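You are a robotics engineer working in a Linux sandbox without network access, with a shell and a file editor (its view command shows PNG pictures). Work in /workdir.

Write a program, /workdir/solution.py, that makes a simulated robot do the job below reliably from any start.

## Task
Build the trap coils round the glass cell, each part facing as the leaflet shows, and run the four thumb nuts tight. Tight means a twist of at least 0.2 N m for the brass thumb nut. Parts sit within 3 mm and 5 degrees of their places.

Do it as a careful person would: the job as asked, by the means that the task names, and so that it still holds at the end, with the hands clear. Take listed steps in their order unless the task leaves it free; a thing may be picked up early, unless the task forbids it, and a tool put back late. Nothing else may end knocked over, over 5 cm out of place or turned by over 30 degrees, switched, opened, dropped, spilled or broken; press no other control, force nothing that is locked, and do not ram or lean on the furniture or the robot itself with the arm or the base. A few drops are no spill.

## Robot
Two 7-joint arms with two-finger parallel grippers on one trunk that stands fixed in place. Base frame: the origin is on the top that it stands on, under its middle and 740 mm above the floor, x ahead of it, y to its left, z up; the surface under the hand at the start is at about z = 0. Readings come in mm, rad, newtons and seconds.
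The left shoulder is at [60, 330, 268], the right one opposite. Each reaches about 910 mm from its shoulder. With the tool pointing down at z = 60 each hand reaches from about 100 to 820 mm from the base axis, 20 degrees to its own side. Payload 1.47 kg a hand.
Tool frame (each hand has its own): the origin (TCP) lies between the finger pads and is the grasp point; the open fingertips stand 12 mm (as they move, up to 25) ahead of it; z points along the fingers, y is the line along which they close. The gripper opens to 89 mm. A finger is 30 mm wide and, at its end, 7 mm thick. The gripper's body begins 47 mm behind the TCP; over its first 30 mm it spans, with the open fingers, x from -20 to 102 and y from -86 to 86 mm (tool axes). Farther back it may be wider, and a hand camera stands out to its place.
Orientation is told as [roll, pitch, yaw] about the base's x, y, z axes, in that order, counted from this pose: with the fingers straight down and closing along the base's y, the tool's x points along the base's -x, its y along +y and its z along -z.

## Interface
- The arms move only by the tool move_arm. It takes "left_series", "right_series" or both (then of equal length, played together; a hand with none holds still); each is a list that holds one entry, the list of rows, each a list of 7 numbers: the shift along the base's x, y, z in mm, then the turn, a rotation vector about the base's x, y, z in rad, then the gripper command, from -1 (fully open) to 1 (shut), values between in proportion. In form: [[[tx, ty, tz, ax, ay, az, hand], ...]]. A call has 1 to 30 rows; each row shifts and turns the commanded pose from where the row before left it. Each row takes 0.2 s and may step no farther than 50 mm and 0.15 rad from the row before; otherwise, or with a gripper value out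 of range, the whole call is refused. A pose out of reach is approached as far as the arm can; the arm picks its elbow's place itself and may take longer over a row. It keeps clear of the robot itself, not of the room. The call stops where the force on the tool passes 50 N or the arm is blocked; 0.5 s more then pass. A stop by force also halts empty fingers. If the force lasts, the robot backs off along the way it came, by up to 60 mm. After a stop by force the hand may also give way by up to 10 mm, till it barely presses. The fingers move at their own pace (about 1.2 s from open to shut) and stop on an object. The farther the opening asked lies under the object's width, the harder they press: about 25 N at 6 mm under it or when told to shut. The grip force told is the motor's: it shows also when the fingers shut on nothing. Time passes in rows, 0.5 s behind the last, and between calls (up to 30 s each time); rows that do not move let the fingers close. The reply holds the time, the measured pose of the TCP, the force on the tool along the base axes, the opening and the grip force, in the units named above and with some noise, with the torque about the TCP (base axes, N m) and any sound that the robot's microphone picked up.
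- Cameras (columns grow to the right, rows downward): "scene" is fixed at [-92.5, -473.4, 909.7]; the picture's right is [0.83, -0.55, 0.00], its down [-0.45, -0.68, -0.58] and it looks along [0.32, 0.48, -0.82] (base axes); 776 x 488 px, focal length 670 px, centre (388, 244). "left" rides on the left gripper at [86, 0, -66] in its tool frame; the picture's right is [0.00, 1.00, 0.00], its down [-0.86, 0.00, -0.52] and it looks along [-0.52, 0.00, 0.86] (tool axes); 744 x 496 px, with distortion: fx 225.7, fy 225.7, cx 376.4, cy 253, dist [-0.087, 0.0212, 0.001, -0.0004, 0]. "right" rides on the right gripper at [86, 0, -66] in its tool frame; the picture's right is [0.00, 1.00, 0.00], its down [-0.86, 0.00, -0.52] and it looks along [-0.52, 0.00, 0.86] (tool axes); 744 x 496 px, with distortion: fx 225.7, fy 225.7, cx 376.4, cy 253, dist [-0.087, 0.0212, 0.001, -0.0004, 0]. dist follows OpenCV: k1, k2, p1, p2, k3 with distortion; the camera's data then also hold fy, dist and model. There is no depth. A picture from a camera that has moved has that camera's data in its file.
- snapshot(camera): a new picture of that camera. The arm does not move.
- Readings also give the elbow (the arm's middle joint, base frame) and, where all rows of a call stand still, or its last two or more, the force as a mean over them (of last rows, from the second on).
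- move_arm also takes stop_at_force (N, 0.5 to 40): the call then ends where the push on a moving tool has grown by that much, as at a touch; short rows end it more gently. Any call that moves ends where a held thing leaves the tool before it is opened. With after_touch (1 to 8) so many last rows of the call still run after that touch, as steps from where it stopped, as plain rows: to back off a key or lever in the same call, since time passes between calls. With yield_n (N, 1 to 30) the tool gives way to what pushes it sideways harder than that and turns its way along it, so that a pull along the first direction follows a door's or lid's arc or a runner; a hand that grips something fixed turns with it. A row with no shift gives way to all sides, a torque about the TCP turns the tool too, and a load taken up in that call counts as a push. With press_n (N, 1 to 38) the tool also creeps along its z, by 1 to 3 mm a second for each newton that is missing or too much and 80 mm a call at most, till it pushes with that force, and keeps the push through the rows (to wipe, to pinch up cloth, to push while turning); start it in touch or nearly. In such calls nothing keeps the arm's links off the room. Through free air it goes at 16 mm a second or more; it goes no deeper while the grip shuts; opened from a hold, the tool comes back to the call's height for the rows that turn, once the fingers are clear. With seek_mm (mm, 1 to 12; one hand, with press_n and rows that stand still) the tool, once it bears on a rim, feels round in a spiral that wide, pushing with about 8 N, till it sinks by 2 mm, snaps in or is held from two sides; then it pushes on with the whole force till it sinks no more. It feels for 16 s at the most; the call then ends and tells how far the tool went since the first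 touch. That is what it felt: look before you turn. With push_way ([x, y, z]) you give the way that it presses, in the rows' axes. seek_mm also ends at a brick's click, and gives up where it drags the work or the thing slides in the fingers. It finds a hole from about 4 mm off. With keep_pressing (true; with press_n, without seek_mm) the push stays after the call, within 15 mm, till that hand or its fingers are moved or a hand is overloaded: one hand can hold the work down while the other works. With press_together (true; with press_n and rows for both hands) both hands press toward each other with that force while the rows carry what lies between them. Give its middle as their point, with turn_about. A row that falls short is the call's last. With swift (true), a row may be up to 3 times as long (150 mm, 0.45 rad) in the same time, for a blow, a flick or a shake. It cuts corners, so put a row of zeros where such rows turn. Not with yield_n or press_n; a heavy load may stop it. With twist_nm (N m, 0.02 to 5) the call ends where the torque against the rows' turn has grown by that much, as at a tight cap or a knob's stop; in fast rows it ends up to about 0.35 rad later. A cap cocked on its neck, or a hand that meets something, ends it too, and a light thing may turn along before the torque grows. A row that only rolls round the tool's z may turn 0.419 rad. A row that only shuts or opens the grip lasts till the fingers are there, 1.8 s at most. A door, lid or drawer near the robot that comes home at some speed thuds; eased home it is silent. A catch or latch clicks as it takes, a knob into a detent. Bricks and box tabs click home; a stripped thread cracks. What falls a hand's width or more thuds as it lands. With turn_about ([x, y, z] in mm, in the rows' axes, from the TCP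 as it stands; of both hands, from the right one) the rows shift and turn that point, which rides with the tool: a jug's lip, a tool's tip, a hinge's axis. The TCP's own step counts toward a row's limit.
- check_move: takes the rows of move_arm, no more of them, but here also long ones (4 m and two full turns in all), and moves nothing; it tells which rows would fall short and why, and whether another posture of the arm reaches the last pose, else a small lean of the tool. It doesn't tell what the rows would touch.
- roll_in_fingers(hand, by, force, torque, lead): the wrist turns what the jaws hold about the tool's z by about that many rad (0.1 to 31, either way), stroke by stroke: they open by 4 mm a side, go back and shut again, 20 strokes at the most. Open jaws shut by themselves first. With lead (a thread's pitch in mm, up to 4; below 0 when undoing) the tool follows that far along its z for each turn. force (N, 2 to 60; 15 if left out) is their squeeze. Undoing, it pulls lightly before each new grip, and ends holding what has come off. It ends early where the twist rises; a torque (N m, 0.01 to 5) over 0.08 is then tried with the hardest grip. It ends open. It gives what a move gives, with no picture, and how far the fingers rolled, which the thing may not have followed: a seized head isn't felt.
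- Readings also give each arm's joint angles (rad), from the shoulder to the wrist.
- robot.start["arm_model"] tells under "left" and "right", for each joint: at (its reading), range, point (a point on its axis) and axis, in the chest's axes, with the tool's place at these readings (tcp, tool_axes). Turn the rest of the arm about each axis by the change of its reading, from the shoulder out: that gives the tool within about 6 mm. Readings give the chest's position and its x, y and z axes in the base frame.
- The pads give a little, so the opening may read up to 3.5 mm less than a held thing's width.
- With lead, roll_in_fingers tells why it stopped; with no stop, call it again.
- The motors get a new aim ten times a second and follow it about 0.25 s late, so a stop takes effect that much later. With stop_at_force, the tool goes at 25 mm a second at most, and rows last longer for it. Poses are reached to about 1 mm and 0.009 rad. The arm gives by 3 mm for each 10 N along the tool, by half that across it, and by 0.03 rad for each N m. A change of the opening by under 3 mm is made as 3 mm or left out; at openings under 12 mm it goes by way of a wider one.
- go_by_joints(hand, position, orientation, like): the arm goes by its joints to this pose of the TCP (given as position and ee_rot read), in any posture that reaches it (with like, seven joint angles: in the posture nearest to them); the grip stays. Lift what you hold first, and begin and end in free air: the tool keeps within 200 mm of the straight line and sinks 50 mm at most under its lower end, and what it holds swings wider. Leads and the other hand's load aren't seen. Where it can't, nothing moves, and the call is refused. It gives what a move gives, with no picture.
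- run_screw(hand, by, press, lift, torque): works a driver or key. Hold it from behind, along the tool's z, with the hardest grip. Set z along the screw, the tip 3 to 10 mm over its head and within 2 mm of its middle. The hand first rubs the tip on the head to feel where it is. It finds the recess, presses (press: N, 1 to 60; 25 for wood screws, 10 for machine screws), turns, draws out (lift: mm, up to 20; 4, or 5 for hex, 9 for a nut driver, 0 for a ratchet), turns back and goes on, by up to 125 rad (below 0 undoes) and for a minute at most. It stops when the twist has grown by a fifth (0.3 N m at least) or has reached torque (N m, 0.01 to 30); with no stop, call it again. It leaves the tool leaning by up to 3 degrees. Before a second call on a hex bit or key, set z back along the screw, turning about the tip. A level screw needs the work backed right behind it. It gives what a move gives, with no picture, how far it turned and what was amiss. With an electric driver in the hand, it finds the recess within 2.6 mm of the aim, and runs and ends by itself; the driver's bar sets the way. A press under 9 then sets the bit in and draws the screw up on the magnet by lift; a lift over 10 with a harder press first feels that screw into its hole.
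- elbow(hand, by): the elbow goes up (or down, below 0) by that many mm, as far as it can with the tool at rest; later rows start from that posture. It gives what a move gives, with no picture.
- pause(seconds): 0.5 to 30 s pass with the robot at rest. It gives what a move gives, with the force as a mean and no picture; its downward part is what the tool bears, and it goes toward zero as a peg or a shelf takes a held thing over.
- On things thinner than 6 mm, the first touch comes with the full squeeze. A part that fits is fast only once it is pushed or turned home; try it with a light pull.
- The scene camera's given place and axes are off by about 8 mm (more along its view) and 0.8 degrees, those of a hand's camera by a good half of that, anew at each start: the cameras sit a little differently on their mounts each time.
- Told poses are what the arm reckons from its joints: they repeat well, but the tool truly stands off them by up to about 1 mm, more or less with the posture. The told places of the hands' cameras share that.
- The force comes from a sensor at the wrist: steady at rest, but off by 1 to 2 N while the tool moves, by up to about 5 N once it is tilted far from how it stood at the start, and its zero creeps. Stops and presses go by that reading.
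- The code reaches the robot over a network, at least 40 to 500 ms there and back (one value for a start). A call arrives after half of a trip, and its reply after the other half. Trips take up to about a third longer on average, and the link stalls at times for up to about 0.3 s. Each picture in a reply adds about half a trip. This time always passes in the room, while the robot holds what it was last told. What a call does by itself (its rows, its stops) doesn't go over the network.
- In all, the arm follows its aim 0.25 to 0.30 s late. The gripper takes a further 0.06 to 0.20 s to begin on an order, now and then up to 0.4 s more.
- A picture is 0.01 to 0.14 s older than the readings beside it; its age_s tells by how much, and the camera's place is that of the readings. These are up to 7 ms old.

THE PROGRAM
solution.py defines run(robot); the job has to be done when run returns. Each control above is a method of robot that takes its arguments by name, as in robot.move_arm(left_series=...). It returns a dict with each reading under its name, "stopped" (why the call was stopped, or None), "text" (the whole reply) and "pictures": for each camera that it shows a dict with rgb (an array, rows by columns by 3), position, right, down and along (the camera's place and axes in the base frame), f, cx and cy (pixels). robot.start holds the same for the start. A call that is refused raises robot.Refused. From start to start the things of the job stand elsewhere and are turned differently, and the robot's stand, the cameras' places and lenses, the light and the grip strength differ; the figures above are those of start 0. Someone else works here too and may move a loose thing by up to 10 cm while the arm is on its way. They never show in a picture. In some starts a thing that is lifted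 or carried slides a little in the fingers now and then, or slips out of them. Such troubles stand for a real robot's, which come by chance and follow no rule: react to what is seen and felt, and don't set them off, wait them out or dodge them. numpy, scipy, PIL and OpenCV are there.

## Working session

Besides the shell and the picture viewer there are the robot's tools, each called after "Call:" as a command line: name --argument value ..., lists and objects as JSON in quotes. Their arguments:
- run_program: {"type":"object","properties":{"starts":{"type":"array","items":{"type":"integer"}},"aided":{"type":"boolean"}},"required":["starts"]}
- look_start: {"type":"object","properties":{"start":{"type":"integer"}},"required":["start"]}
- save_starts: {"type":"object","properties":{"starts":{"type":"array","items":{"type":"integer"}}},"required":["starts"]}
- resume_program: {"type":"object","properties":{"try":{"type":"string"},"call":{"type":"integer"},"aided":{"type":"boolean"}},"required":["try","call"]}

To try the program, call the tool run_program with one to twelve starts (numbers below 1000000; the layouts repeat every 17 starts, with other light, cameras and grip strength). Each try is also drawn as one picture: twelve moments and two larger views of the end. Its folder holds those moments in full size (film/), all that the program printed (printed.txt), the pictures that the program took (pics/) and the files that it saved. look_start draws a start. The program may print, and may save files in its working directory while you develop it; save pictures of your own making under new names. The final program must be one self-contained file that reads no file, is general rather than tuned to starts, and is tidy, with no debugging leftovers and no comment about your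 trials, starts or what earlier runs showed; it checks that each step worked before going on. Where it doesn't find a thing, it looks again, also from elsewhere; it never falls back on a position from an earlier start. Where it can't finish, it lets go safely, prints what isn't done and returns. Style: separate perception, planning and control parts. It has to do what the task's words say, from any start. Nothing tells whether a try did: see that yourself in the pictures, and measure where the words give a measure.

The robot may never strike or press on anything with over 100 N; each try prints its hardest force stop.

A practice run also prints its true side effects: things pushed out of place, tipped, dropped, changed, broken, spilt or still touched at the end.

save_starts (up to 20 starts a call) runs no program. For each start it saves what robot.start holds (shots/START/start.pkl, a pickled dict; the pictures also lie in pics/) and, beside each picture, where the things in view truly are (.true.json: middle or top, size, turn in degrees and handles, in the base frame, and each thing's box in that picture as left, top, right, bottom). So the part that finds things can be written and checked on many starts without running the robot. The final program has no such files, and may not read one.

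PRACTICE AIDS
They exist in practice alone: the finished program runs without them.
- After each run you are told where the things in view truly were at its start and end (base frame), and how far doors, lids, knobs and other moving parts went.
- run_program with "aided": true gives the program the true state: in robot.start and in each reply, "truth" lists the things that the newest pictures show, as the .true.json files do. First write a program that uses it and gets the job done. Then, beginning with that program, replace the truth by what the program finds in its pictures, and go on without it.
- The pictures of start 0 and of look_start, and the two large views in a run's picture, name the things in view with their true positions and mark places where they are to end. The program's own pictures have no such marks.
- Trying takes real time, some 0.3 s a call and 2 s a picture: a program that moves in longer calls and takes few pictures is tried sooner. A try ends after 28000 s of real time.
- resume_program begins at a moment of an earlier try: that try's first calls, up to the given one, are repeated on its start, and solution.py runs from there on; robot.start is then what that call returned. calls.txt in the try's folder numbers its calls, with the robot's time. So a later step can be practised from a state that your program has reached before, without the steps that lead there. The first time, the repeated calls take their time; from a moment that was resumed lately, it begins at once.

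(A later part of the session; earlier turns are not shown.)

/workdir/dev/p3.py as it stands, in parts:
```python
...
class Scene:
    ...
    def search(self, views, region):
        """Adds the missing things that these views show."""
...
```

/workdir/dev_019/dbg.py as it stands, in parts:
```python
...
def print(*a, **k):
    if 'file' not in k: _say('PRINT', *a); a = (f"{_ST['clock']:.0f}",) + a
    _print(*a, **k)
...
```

```bash
cd /workdir; cat dev/p6.py
```

```text
# =============================================================================================
# Control: getting about and looking
# =============================================================================================

# Places of the left hand's TCP and its yaw for the first look; the right hand mirrors them.
SURVEY = [(400, 150, 0), (300, 110, 90), (280, 150, 180), (330, 480, 200), (330, 480, 270),
          (420, 450, -15)]
SURVEY_HEIGHT = 300.0


class Workplace:
    """The two hands and what they know of the table. One works while the other is parked."""

    def __init__(self, robot):
        self.hands = [Hand(robot, "left"), Hand(robot, "right")]
        self.scene = Scene()
        self.parked = []

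    def rise(self, hand, height=TRAVEL_HEIGHT):
        lift = raised(hand.aim, hand.points(), height).t - hand.aim.t
        if lift[2] > 2:
            hand.shift(lift, step=20.0)

    def route(self, hand, goal, opening=None):
        points = hand.points(opening)
        return hand.arm.route(raised(hand.aim, points), hand.twist, goal, points,
                              Relief(self.scene.obstacles))

    def travel(self, hand, goal, opening=None):
        """Goes straight up and then round to a goal at travel height."""
        self.use(hand)
        self.rise(hand)
        route = self.route(hand, goal, opening)
        if route is None:
            raise Setback(f"the {hand.name} hand has no clear way")
        hand.asked = opening or hand.asked
        if not hand.follow(route):
            raise Setback(f"the {hand.name} hand was stopped on its way")

    def park(self, hand):
        if hand not in self.parked:
            self.rise(hand)
            route = self.route(hand, hand.arm.tool_at([340, 0.66 * hand.arm.side, SURVEY_HEIGHT,
                                                       0, 0, math.pi]))
            if route is None or not hand.follow(route):
                raise Setback(f"the {hand.name} hand can't be parked")
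            self.parked.append(hand)

    def use(self, hand):
        for other in self.hands:
            if other is not hand:
                self.park(other)
        self.parked = [other for other in self.parked if other is not hand]

    def views_from(self, hand, poses):
        """Pictures from those of the poses that the hand can get to."""
        views = []
        for pose in poses:
            try:
                self.travel(hand, pose, None if hand.load else FULL_OPENING)
                views.append(hand.look())
            except Setback as setback:
                print(f"One view is left out: {setback}.")
        return views

    def overview(self, shift=0.0):
        views = []
        for hand in self.hands:
            side = hand.arm.side
            views += self.views_from(hand, [
                upright_tool(x + shift, side * (y + shift), SURVEY_HEIGHT, side * math.radians(yaw))
                for x, y, yaw in SURVEY])
        return views

    def poses_round(self, hand, spot, height, out, twists):
        """Upright poses round a spot, each that far out on its camera's side, or as near as may be."""
        relief, points = Relief(self.scene.obstacles), hand_points(FULL_OPENING, FULL_OPENING)
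        bearing = hand.arm.polar(upright_tool(*spot, 0))[1]
        poses = []
        for twist in sorted(twists, reverse=hand.twist > math.pi):
            x, y, _ = spot - out * about_z(bearing + twist)[:, 0]
            polar = hand.arm.polar(upright_tool(x, y, height, bearing + twist))
            for inward, rise in product((0, 60, 120), (0, 60, 130)):
                pose = hand.arm.tool_at(np.clip(polar + [-inward, 0, rise, 0, 0, 0],
                                                [200, -3, 0, 0, 0, 0.6], [600, 3, 400, 0, 0, 5.7]))
                if hand.arm.cost(pose.shifted(-15 * UP), points, relief) < 3:
                    poses.append(pose)
                    break
        return poses

    def survey(self):
        """Finds everything on the table, and how each camera sits on its hand."""
        for hand in self.hands:
            self.rise(hand, SURVEY_HEIGHT - 12)
        views = self.overview()
        rings = rough_rings(views)
        for hand in self.hands:
            calibrate(hand.camera, [view for view in views if view.camera is hand.camera],
                      [Thing(ring.kind, ring.pose) for ring in rings], [], (6, 4, 3, 2, 1.5, 1, 1))
        self.scene.search(views)
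        if any(self.scene.missing(kind) for kind in STOCK):
            self.scene.search(views + self.overview(shift=-50.0))
        if self.scene.stand is None:
            raise Setback("the stand is not to be seen")
        for index, hand in enumerate(reversed(self.hands)):
            self.gauge(hand, [view for view in views if view.camera is hand.camera], index == 0)
        self.scene.refine(views)

    def gauge(self, hand, views, first):
        """Refines a camera's mount from close over the stand, and agrees on the stand's place."""
        scene = self.scene
        poses = self.poses_round(hand, scene.stand.pose.t, 170.0, 0.0, (0.8, 2.4, 3.9, 5.5))
        close = self.views_from(hand, poses)
        marks = [Thing(thing.kind, thing.pose) for thing in scene.loose if thing.kind in RINGS]
        stand = Thing(STAND, scene.stand.pose)
        calibrate(hand.camera, views + close, marks + [stand], [], (2, 1.5, 1, 1))
        fit(stand, close or views, marks, ON_LEVEL, (1.5, 1))
        if first:
            scene.move_stand(stand.pose)
        elif flat_distance(stand.pose.t, scene.stand.pose.t) < 3:
            hand.camera.shift = scene.stand.pose.t - stand.pose.t
        hand.correct_readings(reading_offset(views + close) + hand.camera.shift)

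    def look_round(self, spot):
        """Looks for the missing things round a spot, from three sides."""
        spot = np.array([spot[0], spot[1], 0.0])
        hand = min(self.hands, key=lambda hand: (flat_distance(hand.arm.shoulder, spot)
                                                 + 200 * (hand in self.parked)))
        views = self.views_from(hand, self.poses_round(hand, spot, 220.0, 50.0, (1.1, 3.1, 5.2)))
        if views:
            self.scene.search(views, (spot[0] - 220, spot[0] + 220, spot[1] - 220, spot[1] + 220))

    def find(self, kind):
        """The loose parts of a kind. Whatever has gone from its place is looked for first."""
        scene = self.scene
        for thing in [thing for thing in scene.last_seen if thing not in scene.sought]:
            if scene.missing(thing.kind):
                scene.sought.append(thing)
                self.look_round(thing.middle)
        for shift in (0.0, -50.0):
            if not scene.of(kind):
                scene.search(self.overview(shift))
        return scene.of(kind)


# =============================================================================================
# Control: the job
# =============================================================================================

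LOOK_HEIGHT = 75.0
NUT_PITCH = 1.0
NUT_TORQUE = 0.3
NUT_RUN = (NUT_RESTING - NUT_TIGHT) / NUT_PITCH * TURN
ATTEMPTS = 8
# Offsets at which a part that has landed on a rim is tried again.
FEELERS = [np.zeros(3)] + [radius * about_z(k * TURN / ways)[:, 0]
                           for radius, ways in ((1.3, 6), (2.5, 9)) for k in range(ways)]


def key_points(kind):
    """The points of a part that have to meet the rods or the cradle."""
    if kind in RINGS:
        return np.array([(x, y, 0.0) for x, y in RODS])
    return np.array([(0, -23, 0), (0, 23, 0)] if kind is CELL else [(0, 0, 0)], float)


def sits(part, seat):
    """Whether a part is on its seat. A nut may be anywhere along its thread."""
    off = part.pose.t - seat.t
    below = NUT_RESTING - NUT_TIGHT if part.kind is NUT else 0.0
    turned = part.pose.tilt if part.kind in ROUND else np.linalg.norm(spin_of(part.pose.R @ seat.R.T))
    return math.hypot(off[0], off[1], max(off[2], -off[2] - below, 0)) < 3 and turned < 0.085


class Builder:
    """Goes through the leaflet's steps and checks each one."""

    def __init__(self, robot):
        self.robot, self.place = robot, Workplace(robot)
        self.scene, self.hands = self.place.scene, self.place.hands
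        self.tight = []

    def planner(self, kind):
        return Planner([hand.arm for hand in self.hands], self.scene, kind)

    def hand_of(self, arm):
        return next(hand for hand in self.hands if hand.arm is arm)

    def build(self):
        self.place.survey()
        for step in STEPS:
            self.persist(self.mount, step)
        for nut in self.scene.mounted[-len(RODS):]:
            self.persist(self.tighten, nut)
            self.tight.append(nut)

    def undone(self):
        mounting = [f"mounting a {step.kind.name}" for step in STEPS[len(self.scene.mounted):]]
        return mounting + [f"making sure that {len(RODS) - len(self.tight)} of the nuts are tight"]

    def persist(self, action, subject):
        """Repeats an action till it tells that it is done."""
        for _ in range(ATTEMPTS):
            try:
                self.free_hands()
                if action(subject):
                    return
            except (Setback, self.robot.Refused) as setback:
                print(f"{subject.kind.name.capitalize()}: {setback}.")
        raise Setback(f"all attempts with a {subject.kind.name} failed")

    def mount(self, step):
        """Takes a part for this step. Tells whether it went to its seat."""
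        things = self.place.find(step.kind)
        if not things:
            raise Setback("none is to be seen")
        move = self.choose(things, step)
        hand = self.hand_of(move.arm)
        self.take(hand, move)
        if not move.seats:
            self.set_down(hand, move.put)
            return False
        self.insert(hand, step, self.present(hand, step, move.put))
        if step.kind is NUT:
            self.run_down(hand, self.scene.stand.pose.apply(step.seat.t))
        self.let_go(hand, JAWS[step.kind].opening)
        self.confirm(hand, step)
        return True

    def choose(self, things, step):
        """The best move for which there are clear routes and which the robot says it can make."""
        planner, opening = self.planner(step.kind), JAWS[step.kind].opening
        for _ in range(15):
            move = planner.best_move(things, self.scene.stand.pose @ step.seat)
            if move is None:
                break
            hand = self.hand_of(move.arm)
            self.place.use(hand)
            self.place.rise(hand)
            laden = np.vstack([planner.points, move.hold.local(step.kind.points)])
            lifted = raised(move.pick, laden)
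            fetch = self.place.route(hand, raised(move.pick, planner.points), opening)
            bring = fetch and hand.arm.route(lifted, math.pi, raised(move.put, laden), laden,
                                             Relief(self.scene.besides(move.thing)))
            if not bring:
                hand.arm.failures.append(move.pick)
                continue
            fetch, bring = thinned(fetch, 12) + [move.pick, lifted], thinned(bring, 12) + [move.put]
            reached = hand.reach(fetch + bring, opening)
            if reached == len(fetch + bring):
                return move
            hand.arm.failures.append(move.pick if reached < len(fetch) + len(bring) / 2 else move.put)
        raise Setback("there is no way to take it")

    def take(self, hand, move):
        """Looks at the part once more from close by, and takes it."""
        thing = move.thing
        try:
            pick = self.approach(hand, move)
            self.close_on(hand, thing, pick)
        except Setback:
            if thing in self.scene.loose or self.scene.losses(thing):
                hand.arm.failures.append(move.pick)
            raise
        self.scene.loose.remove(thing)
        held = hand.tool.inverse() @ thing.pose
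        held.t[1] = move.hold.inverse().t[1]
        hand.load = Thing(thing.kind, held)
        self.place.rise(hand)
        self.check_grip(hand)

    def approach(self, hand, move):
        """Goes over the part and looks. Gives the tool's pose for taking it."""
        thing, jaws = move.thing, JAWS[move.thing.kind]
        points = hand_points(jaws.opening, jaws.width)
        self.place.travel(hand, raised(move.pick, points), jaws.opening)
        if not hand.lower(raised(move.pick, points, max(LOOK_HEIGHT, thing.top + 15)).t[2]):
            self.scene.lose(thing)
            raise Setback("something is in the hand's way")
        thing.pose = move.pick @ move.hold.inverse()
        self.scene.review(hand.look(), thing)
        if any(lost not in self.scene.sought for lost in self.scene.last_seen):
            raise Setback("things are no longer where they were")
        pick = thing.pose @ move.hold
        if not hand.arm.clearance(pick, points, Relief(self.scene.besides(thing))):
            raise Setback("there is no room for the fingers")
        return pick

    def close_on(self, hand, thing, pick):
        jaws = JAWS[thing.kind]
        tips = np.array([(x, 0, fingertip(jaws.width)) for x in (-15, 15)])
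        hand.settle(raised(pick, hand_points(jaws.opening, jaws.width), thing.top + 3), tips, 0.4)
        if hand.lower(pick.t[2] + 3):
            hand.lower(pick.t[2], step=1.5)
        if hand.tool.t[2] > pick.t[2] + 2:
            self.scene.lose(thing)
            raise Setback("the fingers came down on something")
        hand.grip(0.0)
        if abs(hand.opening - jaws.width) > 5:
            hand.grip(jaws.opening)
            self.scene.lose(thing)
            raise Setback("the fingers didn't close on it")

    def check_grip(self, hand):
        if hand.load is not None and not hand.holding:
            self.scene.last_seen.append(resting(hand.load.kind, hand.carried.middle, 0, 0, 0))
            hand.load = None
            raise Setback("it slipped out of the fingers")

    def carry(self, hand, put):
        """Brings the load over that pose and measures how it lies in the fingers."""
        try:
            self.place.travel(hand, raised(put, hand.points()))
        finally:
            self.check_grip(hand)
        view = hand.look()
        self.check_grip(hand)
        depth = 0.1 if hand.load.kind in ROUND else 2.0
        part, quality = refit(hand.carried, [view], [], (2, 0.3, depth, 0.003, 0.003, 0.03),
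                              (10, 1, 10, 0.03, 0.3, 0.1), hand.tool.R)
        if quality > POOR_MATCH:
            hand.load.pose = hand.tool.inverse() @ part.pose
        return view, quality

    def present(self, hand, step, put):
        """Holds the load over its seat and measures both. Gives the tool's pose for seating it."""
        view, quality = self.carry(hand, put)
        scene, jaws = self.scene, JAWS[step.kind]
        stand, shown = refit(scene.stand, [view], scene.things + [hand.carried],
                             (0.06, 0.06, 0, 0, 0, 0.001), (10, 10, 0, 0, 0, 0.1))
        if shown > POOR_MATCH:
            scene.move_stand(stand.pose)
        seat = scene.stand.pose @ step.seat
        put = aligned(hand.tool, hand.load, seat)
        if (quality < POOR_MATCH or not mountable(step.kind, hand.load.pose.inverse())
                or not hand.arm.clearance(put, hand_points(jaws.opening, jaws.width),
                                          Relief(scene.obstacles, spared=seat.t), -0.5)):
            raise Setback("it has shifted in the fingers")
        return put

    def insert(self, hand, step, put):
        """Feels the load onto the rods or into the cradle, and slides it down to its seat."""
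        keys = hand.load.pose.apply(key_points(step.kind))
        seated = put.t[2]
        entry = seated + step.entry - step.seat.t[2]
        for offset in FEELERS:
            hand.settle(put.shifted(offset + (entry + 3 - seated) * UP), keys)
            self.check_grip(hand)
            hand.lower(max(entry - 6, seated - 2), step=1.5, force=4.0)
            self.check_grip(hand)
            if hand.tool.t[2] < entry - 1.3:
                break
            hand.shift(4 * UP)
        else:
            raise Setback("it doesn't go on")
        for _ in range(4):
            if hand.tool.t[2] > seated + 6:
                hand.lower(seated + 4, force=7.0)
            if seated + 1.2 < hand.tool.t[2] <= seated + 8:
                hand.lower(seated - 2, step=1.5, force=4.0)
            if hand.tool.t[2] < seated + 2.5 or not hand.holding:
                return
            hand.shift(np.append(np.clip(0.15 * hand.force[:2], -1, 1), 2.0))
        if hand.tool.t[2] > min(seated + 12, entry - 4):
            raise Setback("it sticks on its way down")

    def run_down(self, hand, foot):
        """Screws down the nut between the jaws, whose underside is at foot.

        Tells how far it was turned and whether it got tight.
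        """
        rolled = 0.0
        while rolled < 1.8 * NUT_RUN:
            more, tight = hand.roll(2 * TURN, NUT_TORQUE, NUT_PITCH)
            rolled += more
            if tight or hand.stopped or more < 1:
                return rolled, tight
            height = max(foot[2] - NUT_PITCH * rolled / TURN, NUT_TIGHT)
            hand.settle(on_nut(foot[0], foot[1], height, hand.tool.yaw + math.pi), [(0, 0, 20)])
        return rolled, False

    def let_go(self, hand, opening):
        hand.grip(opening)
        hand.load = None
        self.place.rise(hand)

    def inspect(self, hand, part, good):
        """Measures a part that the hand has just left, from more sides if it doesn't seem good."""
        hand.shift(25 * UP)
        views, others = [hand.look()], self.scene.besides(part)
        spreads = (1, 1, 3 if part.kind is NUT else 0.3, 0, 0, 0.02), (5, 5, 10, 0.1, 0.1, 0.1)
        seen, quality = refit(part, views, others, *spreads)
        if quality < FAIR_MATCH or not good(seen):
            poses = self.place.poses_round(hand, part.pose.t * [1, 1, 0], 190.0, 30.0, (1.1, 3.1, 5.2))
            seen, quality = refit(part, views + self.place.views_from(hand, poses), others, *spreads)
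        return seen, quality

    def confirm(self, hand, step):
        """Checks in a picture that the part sits on its seat."""
        seat = self.scene.stand.pose @ step.seat
        guess = Thing(step.kind, Pose((*seat.t[:2], NUT_TIGHT)) if step.kind is NUT else seat)
        part, quality = self.inspect(hand, guess, lambda seen: sits(seen, seat))
        if quality < NO_MATCH:
            self.scene.last_seen.append(resting(step.kind, part.middle, 0, 0, 0))
            raise Setback("it is not on its seat")
        if not sits(part, seat):
            self.scene.loose.append(part)
            raise Setback("it doesn't sit right")
        if step.kind is NUT:
            guess.pose.t[2] = max(part.pose.t[2], NUT_TIGHT)
        self.scene.mounted.append(guess)

    def tighten(self, nut):
        """Tries a nut once more, now that all are on. Tells whether it is down and tight."""
        way = self.planner(NUT).best_reach(nut)
        if way is None:
            raise Setback("there is no way to get at it")
        hand, tool = self.hand_of(way[0]), way[1]
        opening = JAWS[NUT].opening
        try:
            self.place.travel(hand, raised(tool, hand.points(opening)), opening)
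        except Setback:
            hand.arm.failures.append(tool)
            raise
        hand.settle(tool.shifted(12 * UP), [(0, 0, 20)])
        if not hand.lower(tool.t[2], step=1.5):
            raise Setback("the fingers came down on something")
        _, tight = self.run_down(hand, nut.pose.t)
        self.let_go(hand, opening)
        nut.pose.t[2] = NUT_TIGHT
        seen, quality = self.inspect(hand, nut, lambda seen: seen.pose.t[2] < NUT_TIGHT + 2)
        nut.pose.t[2] = max(seen.pose.t[2], NUT_TIGHT)
        return tight and quality > NO_MATCH and nut.pose.t[2] < NUT_TIGHT + 2.5

    def set_down(self, hand, put):
        """Stands the load on the table and lets it go."""
        kind = hand.load.kind
        spot = put @ hand.load.pose
        spot = Pose(spot.t * [1, 1, 0], about_z(spot.yaw))
        self.carry(hand, put)
        put = aligned(hand.tool, hand.load, spot)
        hand.follow([raised(put, hand.points())])
        if hand.lower(put.t[2] + 8):
            hand.lower(put.t[2] - 4, step=1.5, force=3.0)
        self.check_grip(hand)
        self.scene.loose.append(resting(kind, hand.carried.middle, 0, spot.yaw, 0))
        self.let_go(hand, JAWS[kind].opening)

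    def free_hands(self):
        """Puts down on a bare spot whatever a hand still holds."""
        for hand in self.hands:
            self.check_grip(hand)
            if hand.load is not None:
                self.place.rise(hand)
                planner, relief = self.planner(hand.load.kind), Relief(self.scene.obstacles)
                puts = planner.relays(hand.arm, hand.load.pose.inverse().shifted(3 * UP),
                                      planner.bare_spots(hand.tool.t, relief), relief)
                if not puts:
                    raise Setback("there is no place to put it down")
                hand.arm.failures.append(puts[0][1])
                self.set_down(hand, puts[0][1])

    def stand_back(self):
        """Leaves the hands empty and clear of the work, whatever has gone before."""
        with suppress(Setback, self.robot.Refused):
            self.free_hands()
        for hand in sorted(self.hands, key=lambda hand: hand in self.place.parked):
            with suppress(Setback, self.robot.Refused):
                if hand.holding:
                    hand.lower(hand.tool.t[2] - hand.carried.points[:, 2].min() - 4, force=4.0)
                    self.let_go(hand, JAWS[hand.load.kind].opening)
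                self.place.park(hand)


def run(robot):
    builder = Builder(robot)
    try:
        builder.build()
        print("The trap coils are built and the four thumb nuts are tight.")
    except (Setback, robot.Refused) as reason:
        print(f"Not finished, since {reason}. Not done: {', '.join(builder.undone())}.")
    finally:
        builder.stand_back()
```

```bash
cd /workdir; cat dev/dbg.py dev/t7.py dev/lv.py dev/ed.py; cat dev/t1.py; cat dev/all1.sh; ls /tmp/scene*.pkl; ls runs | tail -30; df -h /workdir /tmp | cat; free -m
```

```text
# ---- debug hooks (development only)
import pickle, time, functools, sys, os, resource
np.set_printoptions(precision=2, suppress=True, linewidth=200)
_LOG = open('log.txt', 'w'); _ST = {'clock': 0.0, 'n': 0, 'calls': 0, 'truth': None}
def _say(*a): print(f"{_ST['clock']:7.1f} c{_ST['calls']}", *a, file=_LOG, flush=True)
def _wrap(cls, name, after=None, before=None):
    f = getattr(cls, name) if cls else globals()[name]
    @functools.wraps(f)
    def g(*a, **k):
        b = before(*a, **k) if before else None
        r = f(*a, **k)
        if after: after(r, b, *a, **k)
        return r
    setattr(cls, name, g) if cls else globals().__setitem__(name, g)
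_print = print
def print(*a, **k):
    if 'file' not in k: _say('PRINT', *a); a = (f"{_ST['clock']:.0f}",) + a
    _print(*a, **k)
class _Robot:
    def __init__(s, r): s.r = r; s.start = r.start; s.Refused = r.Refused
    def __getattr__(s, n):
        def call(**k):
            try: rep = getattr(s.r, n)(**k)
            except s.r.Refused as e: _say('REFUSED', n, e); raise
            _ST['calls'] += 1; _ST['clock'] = rep.get('clock', _ST['clock']); _ST['rep'] = rep
            if n == 'snapshot': _ST['pic'] = rep['pictures'][k['camera']]; _ST['truth'] = rep.get('truth')
            if n == 'check_move' and any('fall' in x for x in rep): _say('CHECK', [v[:150] for x, v in rep.items() if 'fall' in x])
            if n != 'snapshot' and n != 'check_move':
                odd = {x: v for x, v in rep.items() if ('reach' in x or not x.startswith(('left', 'right', 'chest', 'stopped'))) and x not in ('arm_model', 'truth', 'clock', 'text', 'pictures', 'taken', 'fingers rolled', 'strokes') and not (x.startswith('touch') and 'stop_at_force' in k)}
                st = rep.get('stopped')
                if odd or (st and not ('stop_at_force' in k and 'touch' in st) and 'torque asked' not in st): _say('  ODD', n, st, odd)
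            return rep
        return call
def _state(h): return f"{h.name[0]} p{h.tool.t} F{h.force} w{h.opening} tw{h.twist:.2f}" + (' STOP' if h.stopped else '')
def _look(v, b, h):
    p = dict(_ST['pic']); p['rgb'] = cv2.imencode('.png', p['rgb'])[1]; v.index = _ST['n']; _ST['n'] += 1
    os.makedirs('views', exist_ok=True)
    sc = _ST['b'].scene
    pickle.dump(dict(pic=p, name=h.name, tool=(h.tool.t, h.tool.R), opening=h.opening, corr=(h.camera.correction.t, h.camera.correction.R), shift=h.camera.shift,
                     load=h.load and (h.load.kind.name, h.load.pose.t, h.load.pose.R), loose=[(t.kind.name, t.pose.t, t.pose.R) for t in sc.loose],
                     mounted=[(t.kind.name, t.pose.t, t.pose.R) for t in sc.mounted], truth=_ST['truth'], clock=_ST['clock']), open(f'views/{v.index}.pkl', 'wb'))
    _say(f'  view {v.index}', _state(h))
_wrap(Hand, 'look', _look)
_wrap(Hand, 'lower', lambda r, b, h, z, **k: _say(f'  lower {z:.1f}', _state(h)))
_wrap(Hand, 'grip', lambda r, b, h, w: _say(f'  grip {w}', _state(h)))
_wrap(Hand, 'roll', lambda r, b, h, *a: _say('  roll', r, _state(h), 'tilt', round(math.pi - h.tool.tilt, 3)))
_wrap(Hand, 'settle', lambda r, b, h, goal, keys, *a: _say('  settle', _ST['calls'] - b, f"miss {np.hypot(*(goal.apply(keys) - h.tool.apply(keys)).T[:2]).max():.2f}", _state(h)), lambda *a: _ST['calls'])
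def _refit(r, b, thing, views, others, tight, loose, axes=None):
    ax = thing.pose.R if axes is None else axes
    _say(f'  refit {sys._getframe(2).f_code.co_name} {thing.kind.name} q{r[1]:.2f} d{(r[0].pose.t - thing.pose.t) @ ax} r{spin_of(r[0].pose.R @ thing.pose.R.T) @ ax * 1000}')
_wrap(None, 'refit', _refit)
def _review(r, b, sc, view, target):
    _say('  review', ' | '.join(f"{'*' if t is target else ''}{t.kind.name} {'LOST' if t not in sc.loose else (t.middle - m)[:2]} q{match(t, [view], sc.things)[0]:.2f}" for t, m in b if flat_distance(m, target.middle) < 160))
_wrap(Scene, 'review', _review, lambda sc, *a: [(t, t.middle) for t in sc.loose if t.kind in JAWS])
def _search(r, b, sc, views, *a):
    _say('SEARCH', [v.index for v in views], 'MISSING', [k.name for k in STOCK if sc.missing(k)], ' | '.join(f"{t.kind.name} {t.middle.round()} t{math.degrees(t.pose.tilt):.0f}" for t in sc.loose if t not in b))
_wrap(Scene, 'search', _search, lambda sc, *a: list(sc.loose))
_wrap(Workplace, 'gauge', lambda r, b, w, h, *a: _say('GAUGE', h.name, h.camera.correction.t, spin_of(h.camera.correction.R) * 1000, 'shift', h.camera.shift, 'offset', h.offset, 'stand', w.scene.stand.pose.t, math.degrees(w.scene.stand.pose.yaw)))
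_wrap(Builder, 'choose', lambda m, b, *a: _say('MOVE', m.thing.kind.name, m.thing.middle, 'arm', m.arm.side, 'seat' if m.seats else f'relay {m.put.t}', 'lean', round(180 - math.degrees(m.pick.tilt)), round(180 - math.degrees(m.put.tilt)), f'twist {m.arm.polar(m.pick)[5]:.1f} {m.arm.polar(m.put)[5]:.1f} D{m.arm.stretch(m.pick):.0f}'))
_wrap(Builder, 'insert', None, lambda b, h, step, put: _say(f'INSERT {step.kind.name} seated {put.t} entry {put.t[2] + step.entry - step.seat.t[2]:.1f}'))
_wrap(Builder, 'run_down', lambda r, b, *a: _say('RUNDOWN', sys._getframe(2).f_code.co_name, r))
_wrap(Builder, '__init__', lambda r, b, s, robot: _ST.update(b=s))
import fcntl, ctypes, gc
def _lock(*a, **k):
    f = open('/tmp/heavy.lock' + str(os.getpid() % 2), 'w'); fcntl.flock(f, fcntl.LOCK_EX); return f
def _unlock(r, f, *a, **k):
    gc.collect()
    try: ctypes.CDLL(None).malloc_trim(0)
    except Exception: pass
    f.close()
_wrap(Scene, 'search', _unlock, _lock); _wrap(None, 'rough_rings', _unlock, _lock)
_run = run
def run(robot):
    cv2.setNumThreads(1)
    _run(_Robot(robot))
    _say('END cpu', round(time.process_time()), 'rss', resource.getrusage(resource.RUSAGE_SELF).ru_maxrss // 1024)
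import sys,time,pickle,resource
exec(''.join(open(f'/workdir/dev/p{i}.py').read() for i in (1,2,3,4)))
np.set_printoptions(precision=0,suppress=True,linewidth=170)
K={k.name:k for k in (*STOCK,ROBOT_BODY)}
def scene(n):
    s=Scene(); s.loose=[Thing(K[a],Pose(t,R)) for a,t,R in pickle.load(open(f'/tmp/scene{n}.pkl','rb')) if a!='robot']; return s
def play(s):
    arms=[Arm(1),Arm(-1)]; out=[]; cur={a:a.tool_at([340,.65*a.side,300,0,0,3.14]) for a in arms}
    for step in STEPS:
        seat=s.stand.pose@step.seat
        for att in range(25):
            P=Planner(arms,s,step.kind); m=P.best_move(s.of(step.kind),seat)
            if m is None: out.append(f'NONE {step.kind.name} {[t.middle for t in s.of(step.kind)]}'); s.loose.remove(s.of(step.kind)[0]); s.mounted.append(Thing(step.kind,seat)); break
            rel=Relief(s.besides(m.thing)); hold=m.hold.inverse(); end=Thing(step.kind,m.put@hold); seated=m.seats
            a=m.arm; pts=np.vstack([P.points,hold.apply(step.kind.points)])
            r1=a.route(cur[a],3.14,raised(m.pick,P.points),P.points,Relief(s.things)); r2=a.route(raised(m.pick,pts),3.14,raised(m.put,pts),pts,rel); cur[a]=raised(m.put,pts)
            c=[a.clearance(m.pick,P.points,rel),a.clearance(m.put,P.points,Relief(s.obstacles,spared=seat.t) if seated else rel)]; l=[round(180-math.degrees(p.tilt)) for p in (m.pick,m.put)]
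            if not seated or min(c)<4 or max(l)>0 or not r1 or not r2: out.append(f"{step.kind.name} {m.thing.middle} {'L' if a.side>0 else 'R'} clear{c} lean{l} D{a.stretch(m.pick):.0f} {a.polar(m.pick)*[1,57,1,57,57,57]} {'' if seated else 'RELAY '+str(end.middle)+' t%d'%math.degrees(end.pose.tilt)} {'' if r1 and r2 else 'NOROUTE'+str((bool(r1),bool(r2)))}")
            if not r1 or not r2: a.failures.append(m.pick); continue
            s.loose.remove(m.thing)
            if seated: s.mounted.append(Thing(step.kind,seat)); break
            s.loose.append(end)
        else: out.append('LOOP '+step.kind.name)
    for nut in s.mounted[-4:]:
        nut.pose.t[2]=NUT_TIGHT
        if Planner(arms,s,NUT).best_reach(nut) is None: out.append('NO REACH')
    return out
if __name__=='__main__':
  for n in [int(a) for a in sys.argv[1:]]:
    t0=time.time(); out=play(scene(n))
    print(n,f'{time.time()-t0:.0f}s'); [print('    ',o) for o in out]
import sys,time,pickle,glob,re,os
sys.path.insert(0,"/workdir/dev")
exec(''.join(open(f'/workdir/dev/p{i}.py').read() for i in (1,2,3,4)))
from cam import save,tile
np.set_printoptions(precision=2,suppress=True,linewidth=170)
K={k.name:k for k in (*STOCK,ROBOT_BODY)}
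NAME={'coil stand':(STAND,(0,-21,-57)),'copper cooling plate':(PLATE,(6.2,0,-4)),'red coil':(RED_COIL,(-4.2,0,-9.5)),'blue coil':(BLUE_COIL,(-4.2,0,-9.5)),'glass vacuum cell':(CELL,(0,35.5,-22)),'black spacer':(SPACER,(0,0,-29)),'brass thumb nut':(NUT,(0,0,-7.5)),'peg board':(BOARD,(0,0,-12))}
def truths(T):
    out=[]
    for t in T or []:
        if t['name'] in NAME:
            k,o=NAME[t['name']]; R=about_z(math.radians(t['yaw'])); th=Thing(k,Pose(np.array(t['centre'])+R@o,R)); th.tilt=t['tilt']; th.raw=t; out.append(th)
    return out
def folder(s): return s if isinstance(s,str) else sorted(glob.glob(f'/workdir/runs/*_start{s}'))[-1]
def nviews(s): return len(glob.glob(folder(s)+'/views/*.pkl'))
def raw(s,i): return pickle.load(open(f'{folder(s)}/views/{i}.pkl','rb'))
_cams={}
def cams(s):
    if s not in _cams:
        c={}
        for i in range(nviews(s)-1,-1,-1):
            d=raw(s,i)
            if d['name'] not in c:
                c[d['name']]=k=Camera(); k.correction=Pose(*d['corr']); k.shift=d['shift']
            if len(c)==2: break
        _cams[s]=c
    return _cams[s]
def lv(s,i):
    d=raw(s,i); p=dict(d['pic']); p['rgb']=cv2.imdecode(p['rgb'],1)
    v=View(p,cams(s)[d['name']],Pose(*d['tool']),d['opening']); v.raw=p['rgb']; v.index=i; v.name=d['name']; v.clock=d.get('clock')
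    mk=lambda x: Thing(K[x[0]],Pose(x[1],x[2]))
    v.loose=[mk(x) for x in d['loose']]; v.mounted=[mk(x) for x in d['mounted']]; v.load=d['load'] and mk(d['load']); v.truth=truths(d.get('truth'))
    v.carried=v.load and Thing(v.load.kind,v.tool@v.load.pose)
    return v
def overlay(v,things,centre,half=60,k=4,others=(),gain=1.0,gamma=1.0):
    u=v.project(centre); im=cv2.warpAffine((255*np.clip(v.raw/255*gain,0,1)**gamma).astype(np.uint8),np.array([[k,0,k*(half-u[0])],[0,k,k*(half-u[1])]]),(int(2*half*k),int(2*half*k)),flags=cv2.INTER_CUBIC)
    for t in things:
        P,_,_=outline(t,v,others,False)
        for p in v.project(P): cv2.circle(im,(int(round(k*(p[0]-u[0]+half))),int(round(k*(p[1]-u[1]+half)))),1,(0,255,0),-1)
    return im
def show(ims,n): save('/workdir/pics/t.png',tile(ims,n))
def of(things,kind,near=None):
    c=[t for t in things if t.kind is kind]
    return None if not c else c[0] if near is None else min(c,key=lambda t:np.linalg.norm(t.middle-near))
def sub(f,*pairs):
    f='/workdir/dev/'+f; s=open(f).read()
    for a,b in zip(pairs[::2],pairs[1::2]):
        assert s.count(a)==1,(s.count(a),a)
        s=s.replace(a,b)
    open(f,'w').write(s)
def cut(f,a,b,new):
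    """replaces from the start of a up to (not including) b"""
    f='/workdir/dev/'+f; s=open(f).read(); assert s.count(a)==1,(s.count(a),a)
    i=s.index(a); j=s.index(b,i+1) if b else len(s); open(f,'w').write(s[:i]+new+s[j:])
import sys,time,pickle
exec(''.join(open(f'/workdir/dev/p{i}.py').read() for i in (1,2,3)))
from data import starts,get
np.set_printoptions(precision=2,suppress=True,linewidth=170)
NAME={'coil stand':(STAND,(0,-21,-57)),'copper cooling plate':(PLATE,(6.2,0,-4)),'red coil':(RED_COIL,(-4.2,0,-9.5)),'blue coil':(BLUE_COIL,(-4.2,0,-9.5)),'glass vacuum cell':(CELL,(0,35.5,-22)),'black spacer':(SPACER,(0,0,-29)),'brass thumb nut':(NUT,(0,0,-7.5)),'peg board':(BOARD,(0,0,-12)),'coil leaflet':(LEAFLET,(0,-96.5,-133))}
def truths(T):
    out=[]
    for t in T:
        if t['name'] in NAME:
            k,o=NAME[t['name']]; R=about_z(math.radians(t['yaw'])); th=Thing(k,Pose(np.array(t['centre'])+R@o,R)); th.tilt=t['tilt']
            if k is LEAFLET: th.pose=th.pose@Pose(R=about_z(math.pi/2))
            out.append(th)
    return out
def report(kind,found,TT):
    s=[];used=set()
    for th,q in [f for f in sorted(found,key=lambda f:-f[1]) if f[1]>0.3]:
        c=[t for t in TT if t.kind is kind]
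        t=min(c,key=lambda t:np.linalg.norm(t.middle-th.middle)) if c else None
        if t is None or np.linalg.norm(t.middle-th.middle)>12: s.append(f'FALSE q{q:.2f} at {th.middle.round()}'); continue
        d=th.middle-t.middle; a=math.degrees(th.pose.tilt)-t.tilt if kind in(NUT,SPACER) else math.degrees(wrap(th.pose.yaw-t.pose.yaw))
        s+=[] if id(t) in used else [f'q{q:.2f} {np.linalg.norm(d):.1f}mm {a:.0f}d']; used.add(id(t))
    miss=[t.middle.round() for t in TT if t.kind is kind and id(t) not in used]
    print('  ',kind.name,'|'.join(s),('MISSED',miss) if miss else '')
def setup(n):
    L,T,_=get(n); cams={a:Camera() for a in('left','right')}
    V=[View(p,cams[a],Pose(rep[a+'_position'],Rotation.from_euler('xyz',rep[a+'_ee_rot']).as_matrix()@DOWNWARD),88.8) for tag,a,rep,p in L]
    for v,l in zip(V,L): v.tag,v.arm=l[:2]
    return L,truths(T),cams,V
if __name__=='__main__':
  for n in [int(a) for a in sys.argv[1:]] or sorted(starts()):
    t0=time.time(); L,TT,cams,V=setup(n); S=[v for v in V if v.tag=='survey']
    plan=FloorPlan(S); G=[g for k in RINGS for g in ring_guesses(plan,k)]
    print(n,'rings',len(G))
    for a,c in cams.items():
        th=[Thing(g.kind,g.pose) for g in G]
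        calibrate(c,[v for v in S if v.arm==a],th,[],(6,4,3,2,1.5,1,1)); c1=c.correction
        calibrate(c,[v for v in V if v.arm==a],th,[],(2,1.5,1,1)); c2=c.correction
        0 and print('  ',a,CAMERA_MOUNT.R@c2.t,np.degrees(spin_of(c2.R)),'survey only diff',CAMERA_MOUNT.R@(c1.t-c2.t),np.degrees(spin_of(c1.R@c2.R.T)))
    pickle.dump({a:(c.correction.t,c.correction.R) for a,c in cams.items()},open(f'/tmp/cal{n}.pkl','wb'))
    plan=FloorPlan(S); known=[Thing(ROBOT_BODY,Pose())]
    for k,f in FINDERS.items():
        t1=time.time(); found=f(plan,known); report(k,found,TT)
        cnt={PLATE:2,SPACER:4,NUT:4}.get(k,1)
        new=[]
        for t,q in sorted(found,key=lambda f:-f[1]):
            if len(new)<cnt and q>GOOD_MATCH and all(flat_distance(t.middle,o.middle)>12 for o in new): new.append(t)
        known+=new
    pickle.dump([(t.kind.name,t.pose.t,t.pose.R) for t in known],open(f'/tmp/scene{n}.pkl','wb'))
    print('   time',round(time.time()-t0,1))
(OMP_NUM_THREADS=1 python3 t1.py 0 1 2 3 4 5 6 7 > /tmp/a.txt & OMP_NUM_THREADS=1 python3 t1.py 8 9 10 11 12 13 14 16 > /tmp/b.txt; wait) && cat /tmp/a.txt /tmp/b.txt | tr -d '\n' | sed 's/time [0-9]*\.[0-9]/\n/g; s/   */ /g; s/ -\?0d//g; s/ [012]\.[0-9]mm//g; s/q0//g'
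/tmp/scene0.pkl
/tmp/scene1.pkl
/tmp/scene10.pkl
/tmp/scene11.pkl
/tmp/scene12.pkl
/tmp/scene13.pkl
/tmp/scene14.pkl
/tmp/scene16.pkl
/tmp/scene2.pkl
/tmp/scene3.pkl
/tmp/scene4.pkl
/tmp/scene5.pkl
/tmp/scene6.pkl
/tmp/scene7.pkl
/tmp/scene8.pkl
/tmp/scene9.pkl
012_start11
012_start12
012_start14
012_start2
012_start3
012_start4
012_start5
012_start6
012_start7
012_start8
013_start4
014_start17
014_start21
014_start30
015_start0
016_start0
017_start4
018_start4
019_start34
019_start36
019_start38
019_start39
019_start40
019_start42
019_start44
019_start46
019_start47
019_start48
019_start49
019_start50
Filesystem      Size  Used Avail Use% Mounted on
/dev/vda        252G  3.5G   78G   5% /
/dev/vda        252G  3.5G   78G   5% /
               total        used        free      shared  buff/cache   available
Mem:            3984         348        3392          13         477        3636
Swap:              0           0           0
```

```bash
cd /workdir; cat /tmp/ins.py; cat /tmp/ins2.py; python3 /tmp/ins.py 019 | cut -c1-200; python3 /tmp/ins2.py 019 | cut -c1-260 | head -60
```

```text
import re,sys,glob,collections
for f in sorted(glob.glob(f'/workdir/runs/{sys.argv[1]}_start*/log.txt')):
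    L=open(f).read().split('\n'); out=[]
    for i,l in enumerate(L):
        if 'INSERT' in l:
            kind=re.search(r'INSERT (.*) seated',l).group(1); seated=float(re.search(r'([-\d.]+)\s*\]',l).group(1)); n=0; z=None
            q=re.search(r'q([\d.]+)',L[i-1]).group(1); qp=re.search(r'q([\d.]+) d\[(.*?)\]',L[i-2])
            for m in L[i+1:]:
                if 'settle' in m: n+=1; arm=re.search(r' ([lr]) p\[',m).group(1)
                elif 'lower' in m: z=float(re.search(r'p\[.*?([-\d.]+)\s*\]',m).group(1))
                elif 'ODD' not in m: break
            out.append(f"{ {'copper plate':'P','red coil':'R','blue coil':'B','glass cell':'C','spacer':'s','thumb nut':'n'}[kind]}{arm}{n}{'' if z is None else f'({z-seated:+.1f})'}")
    print(f.split('/')[-2][9:],' '.join(out))
import re,sys,glob,numpy as np
for f in sorted(glob.glob(f'/workdir/runs/{sys.argv[1]}_start*/log.txt')):
    L=open(f).read().split('\n')
    for i,l in enumerate(L):
        if 'INSERT' in l:
            kind=re.search(r'INSERT (.*) seated',l).group(1); P=np.array(re.search(r'\[(.*?)\]',l).group(1).split(),float); entry=float(l.split()[-1]); n=0; out=[]; new=False
            for m in L[i+1:]:
                if 'settle' in m: n+=1; new=True
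                elif 'lower' in m:
                    if new: p=np.array(re.search(r'p\[(.*?)\]',m).group(1).split(),float); out.append(f'({p[0]-P[0]:.1f},{p[1]-P[1]:.1f}){p[2]-entry:+.1f}'); new=False
                elif 'ODD' not in m: break
            if n>1 and kind!='glass cell': print(f.split('/')[-2][9:],kind,' '.join(out))
34 Pl1(+0.3) Rl1(-0.1) Cl6(+2.4) sr1(+1.0) sr1(+0.7) sr1(+0.4) sr1(-0.2) Br1(+0.5) Pl1(+0.5) nl1(+0.8) nr1(+0.3) nl1(+0.4) nr1(+0.4)
36 Pl1(+0.9) Rr1(+0.0) Cl1(-0.9) sr1(+0.3) sr1(+0.3) sr1(+0.5) sr1(+0.1) Br1(-0.3) Pl1(+0.6) nr1(+0.7) nr1(+0.5) nr1(+0.3) nr1(+0.4)
38 Pl1(+0.5) Rl1(+0.3) Cl5(-1.0) sr1(+0.5) sr1(+0.3) sr1(+0.6) sr1(+0.3) Br1(+0.2) Pl5(+1.0) nl1(+0.5) nr1(+0.3) nr1(+0.8) nr1(+0.4)
39 Pl1(+0.2) Rr1(+0.4) Cl16(+8.7) Cr16(+8.0) Cl11(-1.5) sr1(+0.1) sr1(+0.0) sr1(+0.6) sr4(+0.4) Br1(+0.6) Pl1(+0.5) nr1(-0.3) nr1(+0.1)
40 Pl1(-0.7) Rr1(+0.2) Cl5(+1.2) sr1(+0.1) sr1(+0.4) sr1(+0.2) sl1(+0.4) Bl1(-0.5) Pl1(-0.7) nr1(+0.3) nr1(+0.7) nr1(+0.2) nr1(+0.7)
42 Pl1(+0.4) Rr5(+0.6) Cl1(-0.4) sr1(+0.2) sr1(+0.4) sr5(-0.1) sr1(+0.0) Br1(+0.5) Pl1(+0.5) nr1(-0.3) nr4(+0.1) nl1(+0.6) nl2(+0.4)
44 Pl1(+0.1) Rr1(+0.4) Cl1(-0.7) sr1(+0.4) sr1(-0.0) sl1(+0.4) sr1(+0.9) Br1(-0.2) Pl1(+0.1) nr1(+0.3) nr1(+0.4) nr1(+0.7)
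46 Pl1(+0.2) Rl1(+0.8)
47 Pl1(+0.1) Rl1(-0.1) Cl1(+3.3) Cl1(+3.8) Cl1(-1.1) sr1(+0.3) sl1(+0.4) sl1(+0.1) sr1(+0.3) Bl1(+0.0) Pl1(-0.4) nl1(-0.1) nr1(+0.6) nr1(+0.2) nl1(+0.5)
48 Pr1(-0.1) Rr16(+88.3) Rr1(+0.3) Cl16(+4.6) Cr4(+2.1) sr1(+0.2) sr1(+0.4) sl1(-2.0) sl1(+0.3) Br1(+0.0)
49 Pl1(+1.3) Rl1(+1.5) Cl1(+0.2) sr1(+0.2) sl1(+77.3) sl4(+1.1) sr1(+0.2) sl16(+79.0) sl1(-1.2) Bl1(+1.4) Pl1(+0.4) nl4(+1.3) nr1(+0.3) nl4(-0.9)
50 Pl1(+31.4) Pl1(+31.3) Pl1(+31.9) Pl1(+32.2) Pl1(+30.6) Pl1(+31.7)
38 copper plate (-0.2,0.0)-0.1 (1.4,-0.5)+1.3 (0.4,0.5)+0.7 (-0.8,0.7)-0.4 (-0.5,0.5)-1.7
39 spacer (-0.1,0.5)-0.7 (0.9,0.4)-0.3 (0.6,1.0)-0.5 (-0.8,1.2)-5.7
42 red coil (-0.2,-0.5)-0.5 (1.7,0.2)+0.6 (0.1,0.8)+0.0 (-0.7,0.5)-0.4 (-0.7,-0.2)-4.4
42 spacer (0.4,-0.1)-1.3 (1.0,0.2)-1.0 (0.5,1.4)-0.3 (-0.6,0.8)-0.3 (-1.0,-0.5)-1.8
42 thumb nut (-0.4,0.0)-0.8 (1.7,0.0)+0.5 (0.9,1.9)+0.5 (-0.8,0.3)-2.8
42 thumb nut (0.3,-0.1)-1.1 (0.6,0.0)-2.5
48 red coil (-0.1,0.0)+3.1 (1.0,-0.3)+3.9 (0.6,1.1)+3.9 (-0.8,0.6)+3.9 (-1.5,0.2)+4.1 (-0.7,-1.1)+3.8 (0.3,-1.0)+3.5 (1.8,0.6)+3.8 (2.2,1.1)+4.4 (0.9,1.5)+4.3 (-1.5,1.8)+4.3 (-2.5,0.6)+4.1 (-3.2,-0.9)+4.4 (-1.2,-1.9)+4.2 (0.1,-2.4)+3.9 (0.9,-0.8)+3.9
49 spacer (-0.3,-0.4)-0.9 (0.8,-0.1)+0.3 (0.8,0.8)-0.4 (-0.6,1.2)-1.4
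49 spacer (0.3,0.1)-0.6 (1.5,-0.0)-0.6 (1.2,1.3)-0.6 (-0.4,1.2)-0.8 (-0.6,-0.2)-0.7 (-0.2,-1.3)-0.4 (2.1,-1.3)-0.8 (3.1,-0.4)-0.6 (2.1,1.9)-0.8 (0.9,2.4)-0.5 (-1.4,2.3)-0.6 (-1.9,0.8)-0.9 (-2.2,-0.6)-0.6 (-1.3,-2.1)-0.5 (1.5,-2.7)-0.7 (2.3,-1.7)-0.9
49 thumb nut (0.3,-0.4)-0.6 (1.7,-0.4)-0.5 (0.8,0.5)-0.5 (-1.0,0.5)-1.5
49 thumb nut (-0.1,0.1)-0.8 (1.2,0.5)-0.5 (0.3,0.9)-0.8 (-1.1,1.6)-3.8
```

```bash
cd /workdir; cat > /tmp/ins3.py <<'E'
import re,sys,glob,numpy as np
for f in sorted(glob.glob(f'/workdir/runs/{sys.argv[1]}_start*/log.txt')):
    L=open(f).read().split('\n')
    for i,l in enumerate(L):
        if 'INSERT' in l:
            kind=re.search(r'INSERT (.*) seated',l).group(1); P=np.array(re.search(r'\[(.*?)\]',l).group(1).split(),float); entry=float(l.split()[-1]); n=0; out=[]; new=False
            for m in L[i+1:]:
                if 'settle' in m: n+=1; new=True; F0=np.array(re.search(r'F\[(.*?)\]',m).group(1).split(),float)
                elif 'lower' in m:
                    if new: p=np.array(re.search(r'p\[(.*?)\]',m).group(1).split(),float); F=np.array(re.search(r'F\[(.*?)\]',m).group(1).split(),float); out.append(f'{p[2]-entry:+.1f}/{(F-F0)[2]:.1f}'); new=False
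                elif 'ODD' not in m: break
            if n>3 or (kind=='thumb nut' and 0): print(f.split('/')[-2][9:],kind,' '.join(out))
            elif kind=='thumb nut': print('n',' '.join(out),end='; ')
E
python3 /tmp/ins3.py 019 | cut -c1-330; grep -n -A14 "INSERT spacer" runs/019_start49/log.txt | sed -n 18,48p | cut -c1-170
```

```text
34 glass cell +0.1/0.1 +0.2/0.6 +0.2/-0.1 +0.0/0.0 +0.4/0.6 -2.7/0.2
n -2.1/0.8; n -2.6/0.6; n -2.5/0.7; n -2.5/0.5; n -2.2/0.7; n -2.4/0.9; n -2.6/0.5; n -2.5/0.8; 38 glass cell +0.2/-0.2 +0.0/0.2 +0.2/0.0 +0.2/0.1 -2.9/-0.1
38 copper plate -0.1/1.1 +1.3/1.8 +0.7/1.0 -0.4/1.4 -1.7/-0.7
n -2.4/0.5; n -2.6/0.6; n -2.1/1.5; n -2.5/0.6; 39 glass cell -0.4/0.2 -0.3/-0.1 -0.1/0.3 -0.2/-0.3 -0.3/-0.2 -0.4/-0.1 -0.1/0.4 -0.2/0.3 -0.2/0.4 -0.3/0.4 -0.7/0.0 -0.3/0.0 -0.3/0.0 -0.4/-0.1 +0.5/0.2 +3.7/-2.3
39 glass cell +1.4/0.0 +3.0/-0.7 +2.6/-0.2 +2.4/-0.1 +2.9/0.0 +3.0/-0.5 +2.8/-1.3 +2.9/0.0 +2.8/0.0 +0.1/0.0 +2.7/0.0 +2.7/-0.1 +2.4/-0.1 +2.9/-0.1 +1.4/-0.1 +3.0/0.1
39 glass cell -0.8/0.7 -0.6/-0.1 -0.7/0.2 -0.7/0.1 -0.3/0.2 -0.7/0.3 -0.6/0.5 -0.7/0.1 -0.6/-0.1 -0.3/0.2 -3.4/0.0
39 spacer -0.7/0.5 -0.3/0.2 -0.5/0.4 -5.7/0.2
n -3.2/0.3; n -2.8/0.6; 40 glass cell -1.0/-0.2 -0.8/0.1 -0.8/0.1 -0.8/0.0 -3.8/0.1
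n -2.6/0.2; n -2.2/0.7; n -2.7/0.3; n -2.2/0.4; 42 red coil -0.5/0.7 +0.6/0.9 +0.0/1.0 -0.4/1.1 -4.4/0.0
42 spacer -1.3/0.7 -1.0/0.6 -0.3/0.9 -0.3/0.0 -1.8/0.8
n -3.2/0.5; 42 thumb nut -0.8/-0.2 +0.5/1.4 +0.5/0.8 -2.8/0.2
n -2.3/0.8; n -1.1/0.2 -2.5/0.5; n -2.6/0.5; n -2.5/0.8; n -2.2/0.8; n -3.0/0.6; n -2.3/0.5; n -2.7/0.6; n -2.4/1.1; 48 red coil +3.1/0.7 +3.9/-2.2 +3.9/-1.0 +3.9/-2.1 +4.1/-0.3 +3.8/-1.3 +3.5/-0.3 +3.8/-1.7 +4.4/1.6 +4.3/0.0 +4.3/-2.9 +4.1/-1.7 +4.4/-0.9 +4.2/-0.9 +3.9/-0.3 +3.9/0.4
48 glass cell -0.7/0.6 -0.4/0.4 -0.4/0.2 -0.7/0.5 -0.3/0.5 -0.8/0.3 -0.7/0.2 -0.5/0.5 -0.6/0.2 -0.6/0.1 -0.2/0.3 -0.1/0.4 -0.2/0.4 -0.8/0.5 -0.6/0.3 -0.4/0.6
48 glass cell +0.1/0.0 +0.2/-0.1 +0.2/-0.3 -2.9/0.1
49 spacer -0.9/0.4 +0.3/0.4 -0.4/0.5 -1.4/0.1
49 spacer -0.6/0.7 -0.6/0.7 -0.6/0.7 -0.8/0.5 -0.7/0.8 -0.4/0.8 -0.8/0.6 -0.6/0.9 -0.8/0.5 -0.5/0.7 -0.6/0.9 -0.9/0.8 -0.6/0.9 -0.5/0.6 -0.7/1.1 -0.9/0.4
49 thumb nut -0.6/1.1 -0.5/1.1 -0.5/1.2 -1.5/0.4
n -2.6/0.8; 49 thumb nut -0.8/0.5 -0.5/1.1 -0.8/1.2 -3.8/0.0
141-  515.3 c247   settle 2 miss 0.28 l p[183.66 212.55 178.4 ] F[-0.1  0.8 -0.6] w15.1 tw3.78
142-  517.5 c248   ODD move_arm stopped in row 6 (left hand): the force on the tool changed by as much as was asked; the commanded pose now lies on the row's line, as far
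143-  517.5 c248   lower 169.5 l p[184.06 211.95 173.8 ] F[-0.5  0.9  0.2] w15.1 tw3.78 STOP
144-  518.8 c249   ODD move_arm stopped in row 2 (left hand): the force on the tool changed by as much as was asked; the commanded pose now lies on the row's line, as far
145-  518.8 c249   lower 99.6 l p[184.36 211.85 173.6 ] F[-0.3  0.8 -0.1] w15.1 tw3.78 STOP
146-  521.4 c251   ODD move_arm stopped in row 3 (left hand): the force on the tool changed by as much as was asked; the commanded pose now lies on the row's line, as far
147-  521.4 c251   lower 99.6 l p[183.76 212.25 173.6 ] F[-0.6  0.6 -0.1] w15.1 tw3.78 STOP
148-  524.0 c253   ODD move_arm stopped in row 3 (left hand): the force on the tool changed by as much as was asked; the commanded pose now lies on the row's line, as far
149-  524.0 c253   lower 99.6 l p[184.26 211.75 173.6 ] F[-0.2  1.   0.4] w15.1 tw3.78 STOP
150-  526.6 c255   ODD move_arm stopped in row 3 (left hand): the force on the tool changed by as much as was asked; the commanded pose now lies on the row's line, as far
151-  526.6 c255   lower 99.6 l p[183.86 212.65 172.9 ] F[-0.3  0.7 -0.6] w14.8 tw3.77 STOP
152-  527.7 c256 PRINT Spacer: it sticks on its way down.
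153-  532.9 c260   view 50 l p[212.46  25.55 196.6 ] F[ 0.5  1.  -0.3] w14.8 tw3.18
154-  532.9 c260   refit carry spacer q0.76 d[-1.64 -0.37 -0.01] r[  0.43   0.25 -11.3 ]
--
170:  576.4 c280 INSERT spacer seated [184.81 212.38  93.68] entry 173.6
171-  581.6 c283   settle 3 miss 0.14 l p[184.96 212.05 176.4 ] F[-0.2  0.6 -0.4] w15.6 tw3.71
172-  583.6 c284   ODD move_arm stopped in row 6 (left hand): the force on the tool changed by as much as was asked; the commanded pose now lies on the row's line, as far
173-  583.6 c284   lower 167.6 l p[184.46 211.95 172.7 ] F[-0.6  0.9  0. ] w15.6 tw3.70 STOP
174-  588.6 c288   settle 3 miss 0.26 l p[185.96 212.35 176.5 ] F[-0.3  0.8 -0.4] w15.6 tw3.70
175-  590.5 c289   ODD move_arm stopped in row 5 (left hand): the force on the tool changed by as much as was asked; the commanded pose now lies on the row's line, as far
176-  590.5 c289   lower 167.6 l p[185.56 212.25 173.9 ] F[-0.5  0.9  0. ] w15.6 tw3.69 STOP
177-  592.8 c291   settle 1 miss 0.18 l p[185.36 213.55 176.8 ] F[-0.3  0.6 -0.6] w15.6 tw3.69
178-  594.8 c292   ODD move_arm stopped in row 5 (left hand): the force on the tool changed by as much as was asked; the commanded pose now lies on the row's line, as far
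179-  594.8 c292   lower 167.6 l p[185.56 213.15 173.2 ] F[-0.4  0.5 -0.1] w15.6 tw3.69 STOP
180-  597.1 c294   settle 1 miss 0.17 l p[184.16 213.85 177.2 ] F[ 0.1  0.6 -0.8] w15.6 tw3.69
181-  599.1 c295   ODD move_arm stopped in row 6 (left hand): the force on the tool changed by as much as was asked; the commanded pose now lies on the row's line, as far
182-  599.1 c295   lower 167.6 l p[184.26 213.55 172.2 ] F[-0.4  0.4 -0.7] w15.6 tw3.69 STOP
183-  602.6 c296   ODD move_arm stopped in row 13 (left hand): the force on the tool changed by as much as was asked; the commanded pose now lies on the row's line, as fa
184-  602.6 c296   lower 97.7 l p[182.96 213.25 118.2 ] F[-2.9 -1.5 -1.3] w15.6 tw3.66 STOP
--
```

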